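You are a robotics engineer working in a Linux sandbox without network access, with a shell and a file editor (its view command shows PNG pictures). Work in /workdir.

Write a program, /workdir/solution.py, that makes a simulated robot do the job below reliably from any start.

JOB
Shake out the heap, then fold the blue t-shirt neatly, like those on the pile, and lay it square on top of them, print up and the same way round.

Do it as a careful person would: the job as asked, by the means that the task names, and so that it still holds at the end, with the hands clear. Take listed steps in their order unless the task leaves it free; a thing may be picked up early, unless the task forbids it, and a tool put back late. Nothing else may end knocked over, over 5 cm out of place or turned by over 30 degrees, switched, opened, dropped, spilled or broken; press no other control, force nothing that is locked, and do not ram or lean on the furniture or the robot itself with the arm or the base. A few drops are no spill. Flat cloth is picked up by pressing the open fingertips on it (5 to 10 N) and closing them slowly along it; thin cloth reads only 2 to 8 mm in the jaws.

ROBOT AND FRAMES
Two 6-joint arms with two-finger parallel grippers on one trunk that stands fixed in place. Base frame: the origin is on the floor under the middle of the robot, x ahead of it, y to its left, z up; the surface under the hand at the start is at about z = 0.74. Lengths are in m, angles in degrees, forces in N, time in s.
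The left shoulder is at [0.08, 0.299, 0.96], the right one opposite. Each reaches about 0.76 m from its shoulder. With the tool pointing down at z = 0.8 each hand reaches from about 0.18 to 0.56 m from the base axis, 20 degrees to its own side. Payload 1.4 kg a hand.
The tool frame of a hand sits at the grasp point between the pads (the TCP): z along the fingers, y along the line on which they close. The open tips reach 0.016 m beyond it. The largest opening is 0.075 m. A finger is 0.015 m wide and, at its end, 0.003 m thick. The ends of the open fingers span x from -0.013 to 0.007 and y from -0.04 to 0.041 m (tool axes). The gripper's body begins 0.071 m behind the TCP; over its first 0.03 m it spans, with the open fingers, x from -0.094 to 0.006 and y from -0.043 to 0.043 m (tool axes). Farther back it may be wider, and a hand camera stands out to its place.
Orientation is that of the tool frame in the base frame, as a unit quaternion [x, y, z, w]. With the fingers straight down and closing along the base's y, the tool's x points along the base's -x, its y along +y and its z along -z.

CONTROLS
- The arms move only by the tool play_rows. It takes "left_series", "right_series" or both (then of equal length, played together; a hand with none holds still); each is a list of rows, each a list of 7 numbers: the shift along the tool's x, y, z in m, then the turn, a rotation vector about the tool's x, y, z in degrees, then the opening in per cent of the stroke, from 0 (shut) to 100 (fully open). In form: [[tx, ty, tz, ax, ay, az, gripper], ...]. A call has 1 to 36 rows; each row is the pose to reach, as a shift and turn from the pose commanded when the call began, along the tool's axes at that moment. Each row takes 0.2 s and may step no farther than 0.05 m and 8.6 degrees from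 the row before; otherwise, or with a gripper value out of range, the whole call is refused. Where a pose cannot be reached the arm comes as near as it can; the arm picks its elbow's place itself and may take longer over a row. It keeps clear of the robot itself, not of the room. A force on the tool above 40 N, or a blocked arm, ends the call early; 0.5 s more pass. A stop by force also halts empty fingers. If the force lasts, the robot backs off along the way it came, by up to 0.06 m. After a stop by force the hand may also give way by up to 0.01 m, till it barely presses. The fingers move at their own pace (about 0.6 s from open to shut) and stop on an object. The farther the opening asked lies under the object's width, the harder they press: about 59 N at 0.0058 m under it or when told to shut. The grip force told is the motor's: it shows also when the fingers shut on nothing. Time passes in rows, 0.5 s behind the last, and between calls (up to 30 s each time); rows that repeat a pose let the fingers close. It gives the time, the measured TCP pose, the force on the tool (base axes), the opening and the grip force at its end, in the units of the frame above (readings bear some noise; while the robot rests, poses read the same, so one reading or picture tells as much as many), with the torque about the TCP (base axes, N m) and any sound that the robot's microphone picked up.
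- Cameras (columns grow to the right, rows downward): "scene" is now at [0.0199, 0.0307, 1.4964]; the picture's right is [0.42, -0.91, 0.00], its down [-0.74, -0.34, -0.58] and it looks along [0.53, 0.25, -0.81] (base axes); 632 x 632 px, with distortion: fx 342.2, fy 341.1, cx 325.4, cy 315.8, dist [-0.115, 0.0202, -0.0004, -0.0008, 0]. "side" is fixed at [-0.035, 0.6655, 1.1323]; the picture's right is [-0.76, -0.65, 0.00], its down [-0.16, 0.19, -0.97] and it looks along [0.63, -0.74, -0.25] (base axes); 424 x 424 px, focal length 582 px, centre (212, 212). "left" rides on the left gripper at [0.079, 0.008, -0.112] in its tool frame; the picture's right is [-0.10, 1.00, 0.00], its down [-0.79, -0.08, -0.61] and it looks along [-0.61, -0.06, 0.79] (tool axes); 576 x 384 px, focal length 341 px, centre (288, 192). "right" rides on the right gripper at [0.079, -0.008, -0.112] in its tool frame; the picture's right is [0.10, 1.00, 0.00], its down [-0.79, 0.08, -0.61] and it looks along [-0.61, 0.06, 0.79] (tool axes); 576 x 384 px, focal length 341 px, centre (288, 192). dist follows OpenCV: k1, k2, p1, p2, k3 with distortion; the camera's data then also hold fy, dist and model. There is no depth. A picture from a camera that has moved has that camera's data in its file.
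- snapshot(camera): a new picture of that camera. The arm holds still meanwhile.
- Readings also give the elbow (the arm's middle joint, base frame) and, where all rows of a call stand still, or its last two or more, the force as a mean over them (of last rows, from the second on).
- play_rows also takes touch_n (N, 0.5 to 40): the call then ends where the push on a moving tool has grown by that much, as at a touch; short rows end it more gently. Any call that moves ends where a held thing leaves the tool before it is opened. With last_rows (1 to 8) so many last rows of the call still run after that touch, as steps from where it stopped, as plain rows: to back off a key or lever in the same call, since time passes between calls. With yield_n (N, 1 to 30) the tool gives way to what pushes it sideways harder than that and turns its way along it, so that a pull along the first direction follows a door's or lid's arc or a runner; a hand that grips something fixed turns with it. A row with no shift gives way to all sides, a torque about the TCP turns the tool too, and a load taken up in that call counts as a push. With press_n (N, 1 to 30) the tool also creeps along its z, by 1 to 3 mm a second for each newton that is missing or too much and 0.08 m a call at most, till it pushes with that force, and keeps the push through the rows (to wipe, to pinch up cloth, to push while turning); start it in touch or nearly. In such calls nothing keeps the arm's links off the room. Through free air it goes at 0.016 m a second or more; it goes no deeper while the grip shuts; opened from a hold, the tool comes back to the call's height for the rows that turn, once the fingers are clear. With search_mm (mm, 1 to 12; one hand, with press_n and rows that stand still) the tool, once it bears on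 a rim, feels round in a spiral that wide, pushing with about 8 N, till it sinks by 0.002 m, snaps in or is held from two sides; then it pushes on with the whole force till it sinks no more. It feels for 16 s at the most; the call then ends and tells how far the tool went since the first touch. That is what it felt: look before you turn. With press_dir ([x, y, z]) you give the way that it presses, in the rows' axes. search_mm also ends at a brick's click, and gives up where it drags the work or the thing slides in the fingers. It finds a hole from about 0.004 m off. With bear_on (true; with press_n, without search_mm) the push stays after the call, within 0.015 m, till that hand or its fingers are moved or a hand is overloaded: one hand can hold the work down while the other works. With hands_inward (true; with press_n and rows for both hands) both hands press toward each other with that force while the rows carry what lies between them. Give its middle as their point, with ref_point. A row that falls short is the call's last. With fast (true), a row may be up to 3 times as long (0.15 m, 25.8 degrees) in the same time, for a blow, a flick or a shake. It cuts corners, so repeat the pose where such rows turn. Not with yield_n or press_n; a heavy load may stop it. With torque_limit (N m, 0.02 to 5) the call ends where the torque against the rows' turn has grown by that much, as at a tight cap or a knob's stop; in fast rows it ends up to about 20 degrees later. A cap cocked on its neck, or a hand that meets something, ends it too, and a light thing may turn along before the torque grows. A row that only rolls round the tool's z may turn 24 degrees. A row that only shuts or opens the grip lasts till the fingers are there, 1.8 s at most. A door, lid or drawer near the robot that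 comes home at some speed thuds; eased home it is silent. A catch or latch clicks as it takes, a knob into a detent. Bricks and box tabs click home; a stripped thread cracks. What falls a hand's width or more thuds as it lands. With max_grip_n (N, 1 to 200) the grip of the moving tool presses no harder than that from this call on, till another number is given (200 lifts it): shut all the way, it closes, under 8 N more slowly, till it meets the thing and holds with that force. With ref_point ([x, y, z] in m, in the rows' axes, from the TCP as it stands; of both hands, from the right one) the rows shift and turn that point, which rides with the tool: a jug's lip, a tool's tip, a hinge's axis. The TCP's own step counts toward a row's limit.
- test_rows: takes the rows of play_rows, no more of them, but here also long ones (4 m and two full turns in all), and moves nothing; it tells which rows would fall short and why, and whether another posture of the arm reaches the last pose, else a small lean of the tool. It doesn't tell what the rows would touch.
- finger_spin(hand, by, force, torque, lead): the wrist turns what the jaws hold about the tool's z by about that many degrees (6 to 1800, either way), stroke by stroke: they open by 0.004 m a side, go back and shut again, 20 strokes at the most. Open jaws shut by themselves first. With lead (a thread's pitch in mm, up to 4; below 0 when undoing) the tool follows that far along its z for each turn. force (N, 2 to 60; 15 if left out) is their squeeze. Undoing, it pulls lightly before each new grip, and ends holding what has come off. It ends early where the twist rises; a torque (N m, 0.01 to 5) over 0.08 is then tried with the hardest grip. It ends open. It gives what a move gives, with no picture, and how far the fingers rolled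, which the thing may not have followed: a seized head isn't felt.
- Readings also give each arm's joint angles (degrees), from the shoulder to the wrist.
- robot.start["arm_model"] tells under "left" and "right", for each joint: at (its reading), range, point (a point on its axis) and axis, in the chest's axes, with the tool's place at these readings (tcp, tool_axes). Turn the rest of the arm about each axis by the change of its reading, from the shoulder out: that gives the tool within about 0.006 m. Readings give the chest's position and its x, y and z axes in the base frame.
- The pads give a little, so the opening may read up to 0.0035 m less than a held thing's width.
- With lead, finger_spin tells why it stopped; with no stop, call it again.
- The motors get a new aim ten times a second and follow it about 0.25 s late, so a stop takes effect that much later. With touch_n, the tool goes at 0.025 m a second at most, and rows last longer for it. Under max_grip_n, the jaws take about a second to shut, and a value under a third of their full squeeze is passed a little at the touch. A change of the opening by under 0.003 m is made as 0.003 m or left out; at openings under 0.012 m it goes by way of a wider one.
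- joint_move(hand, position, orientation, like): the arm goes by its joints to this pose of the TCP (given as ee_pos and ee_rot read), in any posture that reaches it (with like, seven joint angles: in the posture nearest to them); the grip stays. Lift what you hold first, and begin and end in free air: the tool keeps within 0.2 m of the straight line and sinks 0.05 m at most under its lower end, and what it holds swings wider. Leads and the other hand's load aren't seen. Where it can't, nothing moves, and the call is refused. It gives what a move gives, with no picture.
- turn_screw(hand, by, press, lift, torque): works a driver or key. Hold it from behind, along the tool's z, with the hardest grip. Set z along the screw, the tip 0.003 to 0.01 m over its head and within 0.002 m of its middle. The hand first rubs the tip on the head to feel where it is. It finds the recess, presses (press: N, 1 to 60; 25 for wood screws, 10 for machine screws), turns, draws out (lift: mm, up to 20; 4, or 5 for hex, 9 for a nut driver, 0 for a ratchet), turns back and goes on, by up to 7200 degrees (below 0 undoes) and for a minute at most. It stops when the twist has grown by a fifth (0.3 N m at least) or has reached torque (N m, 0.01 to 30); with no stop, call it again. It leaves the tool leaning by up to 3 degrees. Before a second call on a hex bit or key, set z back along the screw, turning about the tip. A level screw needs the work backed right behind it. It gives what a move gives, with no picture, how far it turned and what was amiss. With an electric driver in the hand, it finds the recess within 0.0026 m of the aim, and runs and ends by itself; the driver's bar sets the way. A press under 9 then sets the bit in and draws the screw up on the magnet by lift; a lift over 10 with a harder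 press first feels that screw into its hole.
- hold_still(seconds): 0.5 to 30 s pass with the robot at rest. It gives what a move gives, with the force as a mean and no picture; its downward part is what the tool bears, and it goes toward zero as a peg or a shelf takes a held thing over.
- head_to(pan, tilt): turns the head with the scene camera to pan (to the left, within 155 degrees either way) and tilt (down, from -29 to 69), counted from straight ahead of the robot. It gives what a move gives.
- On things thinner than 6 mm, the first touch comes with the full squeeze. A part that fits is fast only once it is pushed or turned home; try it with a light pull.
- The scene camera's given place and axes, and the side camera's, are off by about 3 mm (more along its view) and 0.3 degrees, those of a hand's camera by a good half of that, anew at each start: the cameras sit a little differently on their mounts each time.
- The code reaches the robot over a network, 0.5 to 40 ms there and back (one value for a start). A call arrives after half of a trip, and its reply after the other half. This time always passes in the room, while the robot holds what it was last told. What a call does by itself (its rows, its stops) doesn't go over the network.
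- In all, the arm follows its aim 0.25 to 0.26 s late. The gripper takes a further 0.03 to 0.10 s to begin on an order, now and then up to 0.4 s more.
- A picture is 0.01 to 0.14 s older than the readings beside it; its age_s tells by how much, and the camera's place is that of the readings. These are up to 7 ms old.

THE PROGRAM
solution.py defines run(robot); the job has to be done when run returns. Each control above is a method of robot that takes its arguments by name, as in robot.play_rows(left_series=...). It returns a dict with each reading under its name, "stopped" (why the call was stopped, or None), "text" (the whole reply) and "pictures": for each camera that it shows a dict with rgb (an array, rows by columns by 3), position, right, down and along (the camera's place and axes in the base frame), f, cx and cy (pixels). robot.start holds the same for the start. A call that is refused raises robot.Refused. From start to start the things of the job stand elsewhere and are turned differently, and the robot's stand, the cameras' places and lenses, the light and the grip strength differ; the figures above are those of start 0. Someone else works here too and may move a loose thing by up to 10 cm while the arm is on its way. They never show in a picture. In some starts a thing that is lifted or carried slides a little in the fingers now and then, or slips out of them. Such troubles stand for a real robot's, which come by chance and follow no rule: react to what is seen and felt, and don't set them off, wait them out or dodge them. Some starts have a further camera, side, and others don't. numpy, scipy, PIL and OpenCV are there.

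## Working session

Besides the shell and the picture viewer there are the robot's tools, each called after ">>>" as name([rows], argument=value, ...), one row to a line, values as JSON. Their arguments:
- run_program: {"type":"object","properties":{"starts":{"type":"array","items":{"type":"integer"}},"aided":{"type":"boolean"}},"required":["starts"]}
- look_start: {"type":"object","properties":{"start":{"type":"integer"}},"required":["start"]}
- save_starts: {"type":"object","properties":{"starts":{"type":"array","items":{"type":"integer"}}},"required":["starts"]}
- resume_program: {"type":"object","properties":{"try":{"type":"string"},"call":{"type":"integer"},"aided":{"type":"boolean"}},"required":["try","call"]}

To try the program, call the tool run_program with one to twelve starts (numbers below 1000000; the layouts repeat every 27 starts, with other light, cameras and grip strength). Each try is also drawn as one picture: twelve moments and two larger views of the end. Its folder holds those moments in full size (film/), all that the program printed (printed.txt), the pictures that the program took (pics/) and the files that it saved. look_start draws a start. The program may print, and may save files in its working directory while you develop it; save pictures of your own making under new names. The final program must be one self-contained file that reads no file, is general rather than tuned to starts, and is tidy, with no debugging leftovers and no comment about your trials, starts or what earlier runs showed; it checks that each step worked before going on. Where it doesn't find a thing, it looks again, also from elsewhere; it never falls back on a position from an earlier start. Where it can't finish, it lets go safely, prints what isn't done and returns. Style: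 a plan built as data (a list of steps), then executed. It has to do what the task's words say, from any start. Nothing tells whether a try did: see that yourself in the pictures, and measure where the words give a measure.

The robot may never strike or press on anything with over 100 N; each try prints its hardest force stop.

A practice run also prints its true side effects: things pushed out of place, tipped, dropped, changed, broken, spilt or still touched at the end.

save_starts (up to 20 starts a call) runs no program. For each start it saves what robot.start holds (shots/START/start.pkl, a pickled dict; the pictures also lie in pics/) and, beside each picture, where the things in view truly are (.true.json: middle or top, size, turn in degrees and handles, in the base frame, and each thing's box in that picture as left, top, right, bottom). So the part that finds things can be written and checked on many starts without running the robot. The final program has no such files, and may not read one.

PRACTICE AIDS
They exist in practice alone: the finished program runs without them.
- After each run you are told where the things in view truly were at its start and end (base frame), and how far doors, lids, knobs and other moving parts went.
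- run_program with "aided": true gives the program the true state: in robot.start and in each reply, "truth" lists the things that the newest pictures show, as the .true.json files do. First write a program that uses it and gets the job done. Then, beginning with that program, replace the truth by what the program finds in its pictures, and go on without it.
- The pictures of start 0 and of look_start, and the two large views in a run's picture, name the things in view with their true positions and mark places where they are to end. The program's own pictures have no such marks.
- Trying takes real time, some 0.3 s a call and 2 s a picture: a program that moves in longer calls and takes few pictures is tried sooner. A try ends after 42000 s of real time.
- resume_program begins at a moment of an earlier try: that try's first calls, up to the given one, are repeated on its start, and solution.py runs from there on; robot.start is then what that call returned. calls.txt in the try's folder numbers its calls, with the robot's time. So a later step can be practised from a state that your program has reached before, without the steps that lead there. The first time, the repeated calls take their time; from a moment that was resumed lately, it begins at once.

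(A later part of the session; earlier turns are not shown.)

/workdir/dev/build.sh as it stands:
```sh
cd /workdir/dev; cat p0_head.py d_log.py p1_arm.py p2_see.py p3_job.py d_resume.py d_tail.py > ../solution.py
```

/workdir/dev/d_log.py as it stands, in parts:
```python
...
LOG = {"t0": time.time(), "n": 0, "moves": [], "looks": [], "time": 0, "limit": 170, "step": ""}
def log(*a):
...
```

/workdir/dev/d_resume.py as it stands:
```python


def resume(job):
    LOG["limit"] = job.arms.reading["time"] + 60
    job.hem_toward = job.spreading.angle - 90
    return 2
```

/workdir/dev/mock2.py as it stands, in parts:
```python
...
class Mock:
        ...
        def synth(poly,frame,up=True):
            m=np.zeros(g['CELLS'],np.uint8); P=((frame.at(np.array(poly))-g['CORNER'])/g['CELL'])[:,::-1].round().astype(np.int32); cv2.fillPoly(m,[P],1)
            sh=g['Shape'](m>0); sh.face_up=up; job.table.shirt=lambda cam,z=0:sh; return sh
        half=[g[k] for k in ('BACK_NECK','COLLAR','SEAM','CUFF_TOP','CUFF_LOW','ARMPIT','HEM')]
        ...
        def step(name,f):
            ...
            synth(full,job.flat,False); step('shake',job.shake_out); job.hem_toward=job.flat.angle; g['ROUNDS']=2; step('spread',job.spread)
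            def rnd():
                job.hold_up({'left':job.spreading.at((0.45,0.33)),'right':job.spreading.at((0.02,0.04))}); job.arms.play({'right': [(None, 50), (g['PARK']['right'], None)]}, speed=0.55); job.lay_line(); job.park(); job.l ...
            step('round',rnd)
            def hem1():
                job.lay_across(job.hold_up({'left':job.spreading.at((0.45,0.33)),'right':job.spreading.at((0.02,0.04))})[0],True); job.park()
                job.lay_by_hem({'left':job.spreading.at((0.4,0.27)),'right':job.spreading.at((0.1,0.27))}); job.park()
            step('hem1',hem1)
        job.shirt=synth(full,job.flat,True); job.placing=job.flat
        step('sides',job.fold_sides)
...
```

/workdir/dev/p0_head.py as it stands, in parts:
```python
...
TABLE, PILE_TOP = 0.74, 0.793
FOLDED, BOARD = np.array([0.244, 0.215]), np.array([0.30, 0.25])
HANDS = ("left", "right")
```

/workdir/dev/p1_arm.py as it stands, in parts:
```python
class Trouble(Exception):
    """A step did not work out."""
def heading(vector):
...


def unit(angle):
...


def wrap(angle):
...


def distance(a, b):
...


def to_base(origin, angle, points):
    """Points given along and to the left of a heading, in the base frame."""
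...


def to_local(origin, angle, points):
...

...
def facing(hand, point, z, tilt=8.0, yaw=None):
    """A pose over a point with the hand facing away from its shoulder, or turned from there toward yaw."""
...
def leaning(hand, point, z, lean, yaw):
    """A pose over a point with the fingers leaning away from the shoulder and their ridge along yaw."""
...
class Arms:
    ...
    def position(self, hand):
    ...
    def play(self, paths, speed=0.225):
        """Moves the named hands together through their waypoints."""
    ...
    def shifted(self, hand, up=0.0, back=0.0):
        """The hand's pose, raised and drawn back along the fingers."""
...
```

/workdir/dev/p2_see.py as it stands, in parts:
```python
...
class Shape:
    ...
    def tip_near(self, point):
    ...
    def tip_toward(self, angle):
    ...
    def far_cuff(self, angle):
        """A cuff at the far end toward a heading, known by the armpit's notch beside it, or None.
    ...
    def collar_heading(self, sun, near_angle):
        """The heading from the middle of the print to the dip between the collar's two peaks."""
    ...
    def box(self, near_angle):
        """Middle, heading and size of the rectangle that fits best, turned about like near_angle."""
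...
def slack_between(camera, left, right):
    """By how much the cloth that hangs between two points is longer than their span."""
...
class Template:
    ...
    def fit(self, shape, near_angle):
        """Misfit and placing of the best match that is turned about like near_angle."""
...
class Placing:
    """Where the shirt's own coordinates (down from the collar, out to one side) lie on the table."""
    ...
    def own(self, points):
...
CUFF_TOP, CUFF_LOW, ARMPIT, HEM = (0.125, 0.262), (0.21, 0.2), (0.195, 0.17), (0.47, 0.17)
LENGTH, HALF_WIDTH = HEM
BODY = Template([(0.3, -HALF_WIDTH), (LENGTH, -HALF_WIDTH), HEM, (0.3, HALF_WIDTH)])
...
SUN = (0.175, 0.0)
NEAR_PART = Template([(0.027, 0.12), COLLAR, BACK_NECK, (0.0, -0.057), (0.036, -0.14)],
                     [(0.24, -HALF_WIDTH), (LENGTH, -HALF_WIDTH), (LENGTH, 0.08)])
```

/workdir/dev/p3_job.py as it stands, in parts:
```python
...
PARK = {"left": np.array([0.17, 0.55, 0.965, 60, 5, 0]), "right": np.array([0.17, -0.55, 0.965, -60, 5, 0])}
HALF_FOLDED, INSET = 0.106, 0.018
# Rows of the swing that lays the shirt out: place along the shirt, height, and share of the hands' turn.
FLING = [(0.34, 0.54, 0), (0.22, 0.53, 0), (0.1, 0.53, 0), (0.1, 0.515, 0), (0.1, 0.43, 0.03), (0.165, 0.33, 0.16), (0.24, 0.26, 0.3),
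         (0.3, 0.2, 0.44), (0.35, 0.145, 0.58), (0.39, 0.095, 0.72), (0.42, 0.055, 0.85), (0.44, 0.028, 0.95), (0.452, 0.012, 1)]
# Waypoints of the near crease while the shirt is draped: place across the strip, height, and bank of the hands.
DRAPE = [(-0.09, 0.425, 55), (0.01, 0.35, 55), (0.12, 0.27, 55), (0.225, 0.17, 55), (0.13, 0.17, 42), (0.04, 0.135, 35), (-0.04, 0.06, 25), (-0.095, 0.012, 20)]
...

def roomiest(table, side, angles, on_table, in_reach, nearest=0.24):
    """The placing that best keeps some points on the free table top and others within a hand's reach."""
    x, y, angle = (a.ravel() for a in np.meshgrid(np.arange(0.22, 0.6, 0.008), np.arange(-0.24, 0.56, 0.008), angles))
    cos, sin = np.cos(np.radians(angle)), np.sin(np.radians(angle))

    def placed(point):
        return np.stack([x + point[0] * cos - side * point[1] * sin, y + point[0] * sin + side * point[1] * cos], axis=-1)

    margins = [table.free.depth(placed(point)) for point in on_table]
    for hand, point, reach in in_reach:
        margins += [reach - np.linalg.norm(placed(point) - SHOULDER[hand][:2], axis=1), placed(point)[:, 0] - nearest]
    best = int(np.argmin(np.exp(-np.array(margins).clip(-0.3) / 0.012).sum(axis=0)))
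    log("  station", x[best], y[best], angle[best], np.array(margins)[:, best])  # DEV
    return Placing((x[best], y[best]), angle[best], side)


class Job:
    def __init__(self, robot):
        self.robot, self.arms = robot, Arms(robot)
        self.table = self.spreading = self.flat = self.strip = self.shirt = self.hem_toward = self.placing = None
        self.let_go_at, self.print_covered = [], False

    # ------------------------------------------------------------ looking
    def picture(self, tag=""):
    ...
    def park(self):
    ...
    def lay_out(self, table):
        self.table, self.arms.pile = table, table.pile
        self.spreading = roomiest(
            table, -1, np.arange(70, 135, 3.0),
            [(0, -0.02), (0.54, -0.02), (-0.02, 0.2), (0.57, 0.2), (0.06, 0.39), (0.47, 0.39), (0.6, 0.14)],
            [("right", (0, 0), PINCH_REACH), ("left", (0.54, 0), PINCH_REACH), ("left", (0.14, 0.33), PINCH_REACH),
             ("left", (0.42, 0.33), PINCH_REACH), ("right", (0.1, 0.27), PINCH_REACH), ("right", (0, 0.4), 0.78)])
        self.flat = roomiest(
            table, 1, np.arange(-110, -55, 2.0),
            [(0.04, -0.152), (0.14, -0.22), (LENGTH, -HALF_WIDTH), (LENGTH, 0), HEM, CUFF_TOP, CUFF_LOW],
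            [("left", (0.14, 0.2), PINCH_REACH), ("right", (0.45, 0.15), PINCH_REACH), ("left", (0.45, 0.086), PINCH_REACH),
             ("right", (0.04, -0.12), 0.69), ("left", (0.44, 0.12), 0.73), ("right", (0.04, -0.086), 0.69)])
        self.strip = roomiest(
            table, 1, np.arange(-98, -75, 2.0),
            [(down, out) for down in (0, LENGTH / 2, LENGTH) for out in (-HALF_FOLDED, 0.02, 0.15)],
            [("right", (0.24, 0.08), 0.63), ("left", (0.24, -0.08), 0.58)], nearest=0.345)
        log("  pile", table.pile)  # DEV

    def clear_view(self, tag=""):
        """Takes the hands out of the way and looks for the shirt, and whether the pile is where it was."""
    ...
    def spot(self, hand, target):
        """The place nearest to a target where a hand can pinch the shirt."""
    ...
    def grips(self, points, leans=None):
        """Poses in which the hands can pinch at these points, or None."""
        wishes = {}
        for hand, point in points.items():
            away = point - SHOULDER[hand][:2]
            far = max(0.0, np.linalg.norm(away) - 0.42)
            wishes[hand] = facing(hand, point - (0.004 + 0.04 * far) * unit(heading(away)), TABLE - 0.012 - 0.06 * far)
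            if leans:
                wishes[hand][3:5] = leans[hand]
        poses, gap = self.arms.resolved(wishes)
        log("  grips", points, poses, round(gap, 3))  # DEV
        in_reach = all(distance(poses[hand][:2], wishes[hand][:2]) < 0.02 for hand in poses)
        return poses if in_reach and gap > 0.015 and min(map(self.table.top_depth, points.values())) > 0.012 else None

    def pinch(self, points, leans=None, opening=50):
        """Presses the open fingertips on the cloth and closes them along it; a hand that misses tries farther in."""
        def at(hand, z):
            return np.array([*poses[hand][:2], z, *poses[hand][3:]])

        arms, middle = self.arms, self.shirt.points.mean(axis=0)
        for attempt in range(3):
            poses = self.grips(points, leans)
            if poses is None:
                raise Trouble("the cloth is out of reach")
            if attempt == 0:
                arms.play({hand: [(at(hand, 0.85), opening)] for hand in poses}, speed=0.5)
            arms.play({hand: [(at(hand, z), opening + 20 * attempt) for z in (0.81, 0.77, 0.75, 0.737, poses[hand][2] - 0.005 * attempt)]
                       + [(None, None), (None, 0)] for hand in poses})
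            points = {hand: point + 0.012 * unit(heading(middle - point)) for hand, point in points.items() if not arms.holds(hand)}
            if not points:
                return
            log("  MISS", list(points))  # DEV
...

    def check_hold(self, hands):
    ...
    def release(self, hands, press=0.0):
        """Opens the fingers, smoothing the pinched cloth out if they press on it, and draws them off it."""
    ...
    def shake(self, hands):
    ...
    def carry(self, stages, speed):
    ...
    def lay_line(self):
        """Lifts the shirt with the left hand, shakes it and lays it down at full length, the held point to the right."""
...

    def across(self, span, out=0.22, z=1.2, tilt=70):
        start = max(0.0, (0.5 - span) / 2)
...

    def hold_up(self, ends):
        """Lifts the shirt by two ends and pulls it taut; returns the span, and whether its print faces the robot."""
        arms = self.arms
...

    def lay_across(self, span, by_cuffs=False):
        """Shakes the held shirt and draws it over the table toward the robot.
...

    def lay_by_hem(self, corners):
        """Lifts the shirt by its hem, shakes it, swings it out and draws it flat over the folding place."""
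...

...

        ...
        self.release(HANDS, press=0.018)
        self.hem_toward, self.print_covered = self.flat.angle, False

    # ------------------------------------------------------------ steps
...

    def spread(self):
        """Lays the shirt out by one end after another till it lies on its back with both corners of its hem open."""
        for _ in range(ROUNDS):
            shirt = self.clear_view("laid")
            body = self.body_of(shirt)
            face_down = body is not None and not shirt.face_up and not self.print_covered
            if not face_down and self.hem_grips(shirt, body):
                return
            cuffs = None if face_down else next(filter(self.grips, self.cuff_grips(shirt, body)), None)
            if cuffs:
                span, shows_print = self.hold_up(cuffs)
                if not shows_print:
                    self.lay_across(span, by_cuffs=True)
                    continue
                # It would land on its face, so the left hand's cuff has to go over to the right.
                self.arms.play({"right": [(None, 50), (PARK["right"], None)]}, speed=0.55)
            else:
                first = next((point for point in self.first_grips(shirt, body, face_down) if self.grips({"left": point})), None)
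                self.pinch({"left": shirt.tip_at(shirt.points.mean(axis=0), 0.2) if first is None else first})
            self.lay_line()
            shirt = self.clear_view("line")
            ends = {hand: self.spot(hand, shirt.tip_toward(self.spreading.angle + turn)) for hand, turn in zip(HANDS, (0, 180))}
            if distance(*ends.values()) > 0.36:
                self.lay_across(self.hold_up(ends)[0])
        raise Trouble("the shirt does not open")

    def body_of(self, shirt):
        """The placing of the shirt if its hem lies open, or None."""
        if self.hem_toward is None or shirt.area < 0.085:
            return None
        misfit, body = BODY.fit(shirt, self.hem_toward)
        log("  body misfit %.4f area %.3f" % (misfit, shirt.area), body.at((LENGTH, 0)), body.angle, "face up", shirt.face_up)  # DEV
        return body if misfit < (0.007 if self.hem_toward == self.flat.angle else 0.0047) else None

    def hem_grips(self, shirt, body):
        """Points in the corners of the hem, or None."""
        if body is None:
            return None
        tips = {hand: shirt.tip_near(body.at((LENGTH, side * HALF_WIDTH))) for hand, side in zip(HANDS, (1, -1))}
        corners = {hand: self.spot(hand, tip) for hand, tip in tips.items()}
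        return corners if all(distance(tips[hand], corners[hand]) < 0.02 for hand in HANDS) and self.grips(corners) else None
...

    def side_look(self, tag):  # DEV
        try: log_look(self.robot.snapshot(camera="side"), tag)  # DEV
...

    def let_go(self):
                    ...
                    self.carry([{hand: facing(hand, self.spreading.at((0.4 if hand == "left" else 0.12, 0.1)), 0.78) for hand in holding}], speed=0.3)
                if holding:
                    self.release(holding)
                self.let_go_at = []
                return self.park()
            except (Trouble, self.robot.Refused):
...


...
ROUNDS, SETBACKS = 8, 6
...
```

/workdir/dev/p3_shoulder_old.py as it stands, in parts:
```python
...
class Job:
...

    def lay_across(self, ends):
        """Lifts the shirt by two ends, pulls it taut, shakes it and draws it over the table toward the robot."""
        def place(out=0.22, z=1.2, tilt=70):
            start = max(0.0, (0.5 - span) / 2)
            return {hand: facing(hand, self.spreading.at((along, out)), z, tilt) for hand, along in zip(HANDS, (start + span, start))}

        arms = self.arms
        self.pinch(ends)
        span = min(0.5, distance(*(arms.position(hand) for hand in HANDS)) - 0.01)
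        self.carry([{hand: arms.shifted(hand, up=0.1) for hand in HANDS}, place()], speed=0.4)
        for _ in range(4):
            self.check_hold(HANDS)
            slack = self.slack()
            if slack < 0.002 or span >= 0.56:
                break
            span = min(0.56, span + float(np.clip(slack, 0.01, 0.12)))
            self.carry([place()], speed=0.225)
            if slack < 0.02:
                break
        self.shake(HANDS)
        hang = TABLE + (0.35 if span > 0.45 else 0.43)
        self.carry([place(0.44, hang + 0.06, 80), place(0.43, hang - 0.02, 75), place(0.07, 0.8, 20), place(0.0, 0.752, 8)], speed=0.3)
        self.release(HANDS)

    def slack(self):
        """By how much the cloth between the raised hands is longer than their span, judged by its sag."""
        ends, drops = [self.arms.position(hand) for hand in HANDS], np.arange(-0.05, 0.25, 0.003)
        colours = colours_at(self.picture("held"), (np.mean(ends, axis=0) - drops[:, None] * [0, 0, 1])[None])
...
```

```bash
cd /workdir && cp dev/p3_job.py dev/p3_017_old.py && python3 - <<'E'
p='dev/p3_job.py'; s=open(p).read()
a=s.index("HALF_FOLDED, INSET"); b=s.index("# Rows of the swing")
s=s[:a]+"CREASE, HALF_STRIP, HALF_LINE = 0.087, 0.1, 0.248\n"+s[b:]
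a=s.index("# Waypoints of the near crease"); b=s.index("def roomiest")
s=s[:a]+'''# Waypoints for a held side: place across the shirt for the left and the right hand, height, and bank of the hands.
DRAPE = [(-0.09, -0.07, 0.41, 55), (0.0, 0.03, 0.34, 55), (0.105, 0.145, 0.265, 55), (0.205, 0.255, 0.17, 55),
         (0.115, 0.155, 0.17, 42), (0.03, 0.055, 0.135, 35), (-0.04, -0.035, 0.06, 25), (-0.095, -0.095, 0.012, 20)]
TURN_OVER = [(-0.16, -0.16, 0.47, 55), (-0.06, -0.06, 0.38, 55), (0.06, 0.06, 0.26, 55), (0.16, 0.16, 0.12, 55), (0.21, 0.21, 0.025, 50)]
TUNE = {"open": 70, "half": 0.055}


'''+s[b:]
s=s.replace("        self.let_go_at, self.print_covered = [], False\n","        self.let_go_at = []\n")
a=s.index("        self.flat = roomiest("); b=s.index('        log("  pile"')
s=s[:a]+'''        self.flat = roomiest(
            table, 1, np.arange(-110, -55, 2.0),
            [(0.04, -0.152), (0.14, -0.22), (LENGTH + 0.015, -HALF_WIDTH), (LENGTH + 0.015, 0), (LENGTH, HALF_WIDTH), CUFF_TOP, CUFF_LOW],
            [("left", (0.44, 0.12), 0.72), ("right", (0.04, -0.12), 0.7)])
        self.strip = roomiest(
            table, 1, np.arange(-98, -75, 2.0),
            [(down, out) for down in (0, LENGTH / 2, LENGTH) for out in (-HALF_STRIP, 0.02, 0.15)],
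            [("right", (HALF_LINE, 0.06), 0.61), ("left", (HALF_LINE, -0.06), 0.58)], nearest=0.345)
'''+s[b:]
s=s.replace("point - (0.004 + 0.04 * far) * unit(heading(away))","point - (0.005 + 0.33 * far**2) * unit(heading(away))")
s=s.replace("opening + 20 * attempt) for z in (0.81, 0.77, 0.75, 0.737, poses[hand][2] - 0.005 * attempt)]","min(100, opening + 15 * attempt)) for z in (0.81, 0.77, 0.75, 0.737, poses[hand][2] - 0.003 * attempt)]")
s=s.replace("point + 0.012 * unit(heading(middle - point))","point + 0.016 * unit(heading(middle - point))")
a=s.index("    def hold_up(self, ends):"); b=s.index("    def lay_by_hem(self")
s=s[:a]+'''    def lay_across(self, ends):
        """Lifts the shirt by two ends, pulls it taut, shakes it and draws it over the table toward the robot."""
        def across(out=0.22, z=1.2, tilt=70):
            start = max(0.0, (0.5 - span) / 2)
            return {hand: facing(hand, self.spreading.at((along, out)), z, tilt) for hand, along in zip(HANDS, (start + span, start))}

        arms = self.arms
        self.pinch(ends)
        span = min(0.5, distance(*map(arms.position, HANDS)) - 0.01)
        self.carry([{hand: arms.shifted(hand, up=0.1) for hand in HANDS}, across()], speed=0.4)
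        for _ in range(4):
            self.check_hold(HANDS)
            slack = slack_between(self.picture("held"), *map(arms.position, HANDS))
            log("  span %.3f slack %.3f" % (span, slack))  # DEV
            if slack < 0.002 or span >= 0.56:
                break
            span = min(0.56, span + float(np.clip(slack, 0.01, 0.12)))
            self.carry([across()], speed=0.225)
            if slack < 0.02:
                break
        self.shake(HANDS)
        hang = TABLE + (0.35 if span > 0.45 else 0.43)
        self.carry([across(0.44, hang + 0.06, 80), across(0.43, hang - 0.02, 75), across(0.0, TABLE + 0.145, 35), across(0.0, 0.752, 8)], speed=0.3)
        self.release(HANDS)
        self.hem_toward = self.spreading.angle - 90

'''+s[b:]
a=s.index("    def across(self, span"); b=s.index("    def lay_across(self, ends)")
s=s[:a]+s[b:]
s=s.replace("        self.hem_toward, self.print_covered = self.flat.angle, False\n",'''        self.hem_toward = self.flat.angle

    def lay_by_side(self, shoulder, hem, station, path):
        """Lifts the flat shirt along a line from its near shoulder to its hem and takes that line along a path."""
        def place(frame, left, right, height, bank):
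            return {hand: np.array([*frame.at((down, out)), TABLE + height, frame.angle + 90 - 90 * side, 5, side * bank])
                    for hand, side, down, out in zip(HANDS, (1, -1), (0.03, 0.03 + span), (left, right))}

        arms, angle = self.arms, heading(hem - shoulder)
        self.pinch({"left": self.spot("left", shoulder), "right": self.spot("right", hem)}, {"left": (angle, 5), "right": (angle + 180, 5)})
        shoulder, hem = (arms.position(hand)[:2] for hand in HANDS)
        span, angle = distance(shoulder, hem) + 0.008, heading(hem - shoulder)
        self.carry([place(Placing(shoulder - 0.034 * unit(angle), angle), 0.01, 0.01, 0.1, 10), place(station, *path[0])], speed=0.3)
        self.check_hold(HANDS)
        self.picture("draping")  # DEV
        self.carry([place(station, *row) for row in path[1:]], speed=0.2)
        self.check_hold(HANDS)
        self.release(HANDS, press=0.008)
        self.hem_toward = self.flat.angle
''')
a=s.index("    def spread(self):"); b=s.index("    def side_look(self")
s=s[:a]+'''    def spread(self):
        """Lays the shirt out by one pair of ends after another till both corners of its hem lie open."""
        for _ in range(ROUNDS):
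            self.clear_view("laid")
            ends = self.cuff_grips()
            if self.hem_grips(0.0047 if ends else 0.0065):
                return
            if not ends:
                self.pinch({"left": self.loose_end()})
                self.lay_line()
                shirt = self.clear_view("line")
                ends = {hand: self.spot(hand, shirt.tip_toward(self.spreading.angle + turn)) for hand, turn in zip(HANDS, (0, 180))}
            if distance(*ends.values()) > 0.3:
                self.lay_across(ends)
        raise Trouble("the shirt does not open")

    def hem_grips(self, tolerance):
        """Points in the corners of the hem, or None."""
        shirt = self.shirt
        if self.hem_toward is None or shirt.area < 0.08:
            return None
        misfit, body = BODY.fit(shirt, self.hem_toward)
        log("  body misfit %.4f area %.3f" % (misfit, shirt.area), body.at((LENGTH, 0)), body.angle)  # DEV
        tips = {hand: shirt.tip_near(body.at((LENGTH, side * HALF_WIDTH))) for hand, side in zip(HANDS, (1, -1))}
        return self.reachable(tips) if misfit < tolerance else None

    def reachable(self, tips):
        points = {hand: self.spot(hand, tip) for hand, tip in tips.items()}
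        return points if all(distance(tips[hand], points[hand]) < 0.025 for hand in tips) and self.grips(points) else None

    def cuff_grips(self):
        """Points at the ends of the two sleeves, when one shows at the far end and the other was just let go; or None."""
        cuff = self.hem_toward == self.spreading.angle - 90 and self.shirt.far_cuff(self.hem_toward)
        if not cuff:
            return None
        ends = (self.let_go_at[0], cuff[0]) if cuff[1] > 0 else (cuff[0], self.let_go_at[1])
        return self.reachable({hand: self.shirt.tip_near(end + 0.2 * (end - np.mean(ends, axis=0))) for hand, end in zip(HANDS, ends)})

    def loose_end(self):
        """Where to take the shirt next: the end that hung lowest, if that is in reach."""
        turns = (-90, 0, 90) if self.hem_toward == self.spreading.angle - 90 else (0, -90, 90) if self.hem_toward is None else (60, -60)
        points = next(filter(None, (self.reachable({"left": self.shirt.tip_toward(self.spreading.angle + turn)}) for turn in turns)), None)
        return points["left"] if points else self.spot("left", self.spreading.at((0.35, 0.15)))

    def lay_flat(self):
        """Lays the shirt out by its hem, and turns it over if need be, till it lies flat on its back."""
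        for attempt in range(3):
            corners = self.hem_grips(0.008)
            if corners is None:
                break
            self.lay_by_hem(corners)
            if self.lies_flat(0.0062 + 0.001 * attempt):
                return
            if self.shirt.sun is None and self.shirt.area > 0.12:
                self.lay_by_side(self.placing.at((0.04, -0.14)), self.placing.at((LENGTH, -0.15)), self.flat, TURN_OVER)
                if self.lies_flat(0.0062 + 0.001 * attempt):
                    return
        raise Trouble("the shirt does not lie flat on its back")

    def lies_flat(self, tolerance):
        shirt = self.clear_view("flat")
        misfit, self.placing = NEAR_PART.fit(shirt, self.flat.angle)
        log("  flat misfit %.4f area %.3f sun %.4f" % (misfit, shirt.area, shirt.sun_area), self.placing.origin, self.placing.angle, shirt.sun is not None and self.placing.own(shirt.sun))  # DEV
        return misfit < tolerance and shirt.sun_area > 0.005 and distance(self.placing.own(shirt.sun), SUN) < 0.025

    def fold_sides(self):
        """Lifts the shirt along its near crease, so that the near side falls behind, and drapes it over its far side."""
        sun = self.shirt.sun
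        chest = Placing(sun, self.shirt.collar_heading(sun, self.placing.angle + 180) - 180)
        self.lay_by_side(chest.at((0.025 - SUN[0], -CREASE)), self.placing.at((LENGTH, -CREASE)), self.strip, DRAPE)

    def lay_on_pile(self):
        """Lifts the strip across its middle, so that the lower half falls behind, and draws it onto the pile."""
        def stage(centre, towards, z, lean):
            left, right = (leaning(hand, to_base(centre, towards, held[hand]), z, lean, towards - 90) for hand in HANDS)
            left[4] = max(left[4], 45)
            right[4] = min(right[4], left[4] - 47)
            return {"left": left, "right": right}

        arms, shirt = self.arms, self.clear_view("strip")
        middle, angle, size = shirt.box(self.strip.angle + 180)
        outline = to_local(shirt.sun, angle, shirt.outline)
        edges = outline[np.abs(outline[:, 0] - SUN[0] + HALF_LINE) < 0.01, 1]
        near, far = edges.max(), -edges.min()
        fold = to_base(shirt.sun, angle, (SUN[0] - HALF_LINE, (near - far) / 4))
        points = {hand: to_base(shirt.sun, angle, (SUN[0] - HALF_LINE, side * max(TUNE["half"], 2 * edge - HALF_WIDTH + 0.022)))
                  for hand, side, edge in zip(HANDS, (1, -1), (near, far))}
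        log("  strip", middle, angle, size, "near %.3f far %.3f top %.3f" % (near, far, outline[:, 0].max()))  # DEV
        self.pinch({"right": points["right"]}, {"right": (angle - 85, 20)}, TUNE["open"])
        arms.play({"right": [(np.array([*arms.position("right")[:2], TABLE + 0.004, angle - 90, 5, 45]), None)]}, speed=0.5)
        self.pinch({"left": points["left"] + 0.006 * unit(angle + 90)}, {"left": (angle - 90, 28)}, TUNE["open"])
        held = {hand: to_local(fold, angle, arms.position(hand)[:2]) for hand in HANDS}
        log("  held", held)  # DEV
        (pile, collar), hang = self.table.pile, HALF_LINE - 0.02
        end = to_base(pile, collar, (-FOLDED[0] / 2 + 0.008, 0))
        beyond, high = end + hang * unit(collar), PILE_TOP + hang + 0.04
        self.carry([stage(fold, angle, TABLE + 0.12, 50)]
                   + [stage(fold + share * (beyond - fold), angle + min(1, 1.5 * share) * wrap(collar - angle), high, 60)
                      for share in np.linspace(0, 1, 4)], speed=0.225)
        self.check_hold(HANDS)
        self.picture("hanging")  # DEV
        self.side_look("hanging")  # DEV
        self.carry([stage(beyond + u * (end - beyond), collar, PILE_TOP + 0.02 + (hang - 0.01) * (1 - u**1.5), 60 - 18 * u)
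                    for u in np.linspace(0, 1, 7)], speed=0.18)
        self.picture("placed held")  # DEV
        self.release(HANDS)
        self.park()
        self.picture("final")  # DEV
        self.side_look("final")  # DEV

'''+s[b:]
s=s.replace("                self.let_go_at = []\n                return self.park()","                if holding:\n                    self.hem_toward = None\n                return self.park()")
s=s.replace("""                if holding:
                    self.release(holding)
                if holding:
""","""                if holding:
                    self.release(holding)
""")
open(p,'w').write(s)
p='dev/mock2.py'; s=open(p).read()
s=s.replace("sh.face_up=up;","sh.sun=frame.at(g['SUN']) if up else None; sh.sun_area=0.006*up;")
a=s.index("            def rnd():"); b=s.index("        job.shirt=synth(full,job.flat,True)")
s=s[:a]+'''            def hem1():
                job.lay_across({'left':job.spreading.at((0.45,0.33)),'right':job.spreading.at((0.02,0.04))}); job.park()
                job.lay_by_hem({'left':job.spreading.at((0.4,0.27)),'right':job.spreading.at((0.1,0.27))}); job.park()
            step('hem1',hem1); step('flat',job.lay_flat)
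'''+s[b:]
s=s.replace("0.106","0.1")
open(p,'w').write(s)
open('dev/d_resume.py','w').write('''

def resume(job):
    LOG["limit"] = job.arms.reading["time"] + 60
    job.hem_toward = job.flat.angle
    job.lies_flat(1)
    return 4 if job.shirt.area > 0.125 else 5
''')
E
sh dev/build.sh; python3 dev/mock2.py 0,8 all;  python3 dev/mock2.py 1,2,3,4,5,6,13; python3 dev/mock2.py 0 pile | cut -c1-150 | tail -30
```

```text
0 survey ok 2s cpu0.4 d0 a6 g35 | 0 shake ok 13s cpu0.1 d0 a19 g35 | 0 spread TROUBLE the shirt does not open 61s cpu0.9 d0 a12 g35 | 0 hem1 ok 30s cpu0.4 d42 a53 g35 | 0 flat TROUBLE the shirt does not lie flat on its back 0s cpu0.1  | 0 sides ok 14s cpu0.1 d0 a45 g35 | 0 pile ok 27s cpu0.3 d0 a30 g35 | strip [0.44 0.34] -90.0 pile [ 0.49 -0.31] 4.237291229579538
8 survey ok 2s cpu0.4 d0 a6 g35 | 8 shake ok 14s cpu0.2 d6 a79 g35 | 8 spread ok 2s cpu0.2 d0 a33 g35 | 8 hem1 ok 32s cpu0.4 d30 a49 g35 | 8 flat TROUBLE the shirt does not lie flat on its back 94s cpu3.3 d78 a39 g35 | 8 sides ok 14s cpu0.1 d0 a22 g35 | 8 pile ok 27s cpu0.6 d6 a51 g33 | strip [0.35 0.39] -76.0 pile [ 0.7  -0.13] 33.56504314217531
1 survey ok 2s cpu0.4 d0 a6 g35 | 1 sides ok 14s cpu0.1 d0 a0 g35 | 1 pile ok 27s cpu0.3 d0 a24 g35 | strip [0.47 0.34] -98.0 pile [ 0.44 -0.31] -14.056599703414314
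2 survey ok 2s cpu0.3 d0 a6 g35 | 2 sides ok 14s cpu0.1 d0 a0 g35 | 2 pile ok 31s cpu0.4 d6 a83 g35 | strip [0.47 0.34] -98.0 pile [ 0.43 -0.32] -22.59760849941255
3 survey ok 2s cpu0.4 d0 a0 g35 | 3 sides ok 15s cpu0.1 d0 a68 g35 | 3 pile ok 26s cpu0.3 d0 a15 g35 | strip [0.39 0.35] -82.0 pile [ 0.48 -0.27] 10.866076477057343
4 survey ok 2s cpu0.3 d0 a6 g35 | 4 sides ok 14s cpu0.1 d0 a0 g35 | 4 pile ok 27s cpu0.3 d0 a13 g35 | strip [0.47 0.32] -96.0 pile [ 0.39 -0.33] -0.13424684519672558
5 survey ok 2s cpu0.4 d0 a6 g35 | 5 sides ok 14s cpu0.1 d0 a13 g35 | 5 pile ok 27s cpu0.3 d0 a15 g35 | strip [0.44 0.34] -92.0 pile [ 0.4  -0.29] -0.08705872535709869
6 survey ok 2s cpu0.4 d0 a9 g35 | 6 sides ok 14s cpu0.1 d0 a0 g35 | 6 pile ok 31s cpu0.5 d6 a85 g35 | strip [0.47 0.34] -98.0 pile [ 0.44 -0.33] -18.193880747534312
13 survey ok 2s cpu0.4 d0 a6 g35 | 13 sides ok 14s cpu0.1 d0 a13 g35 | 13 pile ok 28s cpu0.6 d24 a71 g35 | strip [0.37 0.38] -76.0 pile [ 0.73 -0.14] 45.137920605906324
0 survey ok 2s cpu0.4 d0 a6 g35 | 0 sides ok 14s cpu0.1 d0 a45 g35 | 0 pile ok 27s cpu0.3 d0 a30 g35 | 
    r [ 0.48  0.08  1.06  0.   -1.07 49.21] [ 0.  0.  0. -6.  6.  6.] 0.073
    l [  0.6   -0.24   1.06 -85.76  45.    48.75] [ 0.  0.  0.  0. 18. 24.] 0.076
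    l [  0.6   -0.24   1.03 -85.76  45.    48.75] [ 0.  0.  0.  0.  6. 24.] 0.056
    l [  0.57  -0.24   1.02 -85.76  45.    44.08] [ 0.  0.  0. -6.  6. 12.] 0.064
    l [  0.53  -0.24   0.99 -85.76  45.    39.37] [0. 0. 0. 0. 6. 6.] 0.056
    l [ 0.23  0.29  0.94 11.41 18.33  7.07] [ 0.  0.  0.  0. -6.  6.] 0.466
strip [0.44 0.34] -90.0 pile [ 0.49 -0.31] 4.237291229579538
```

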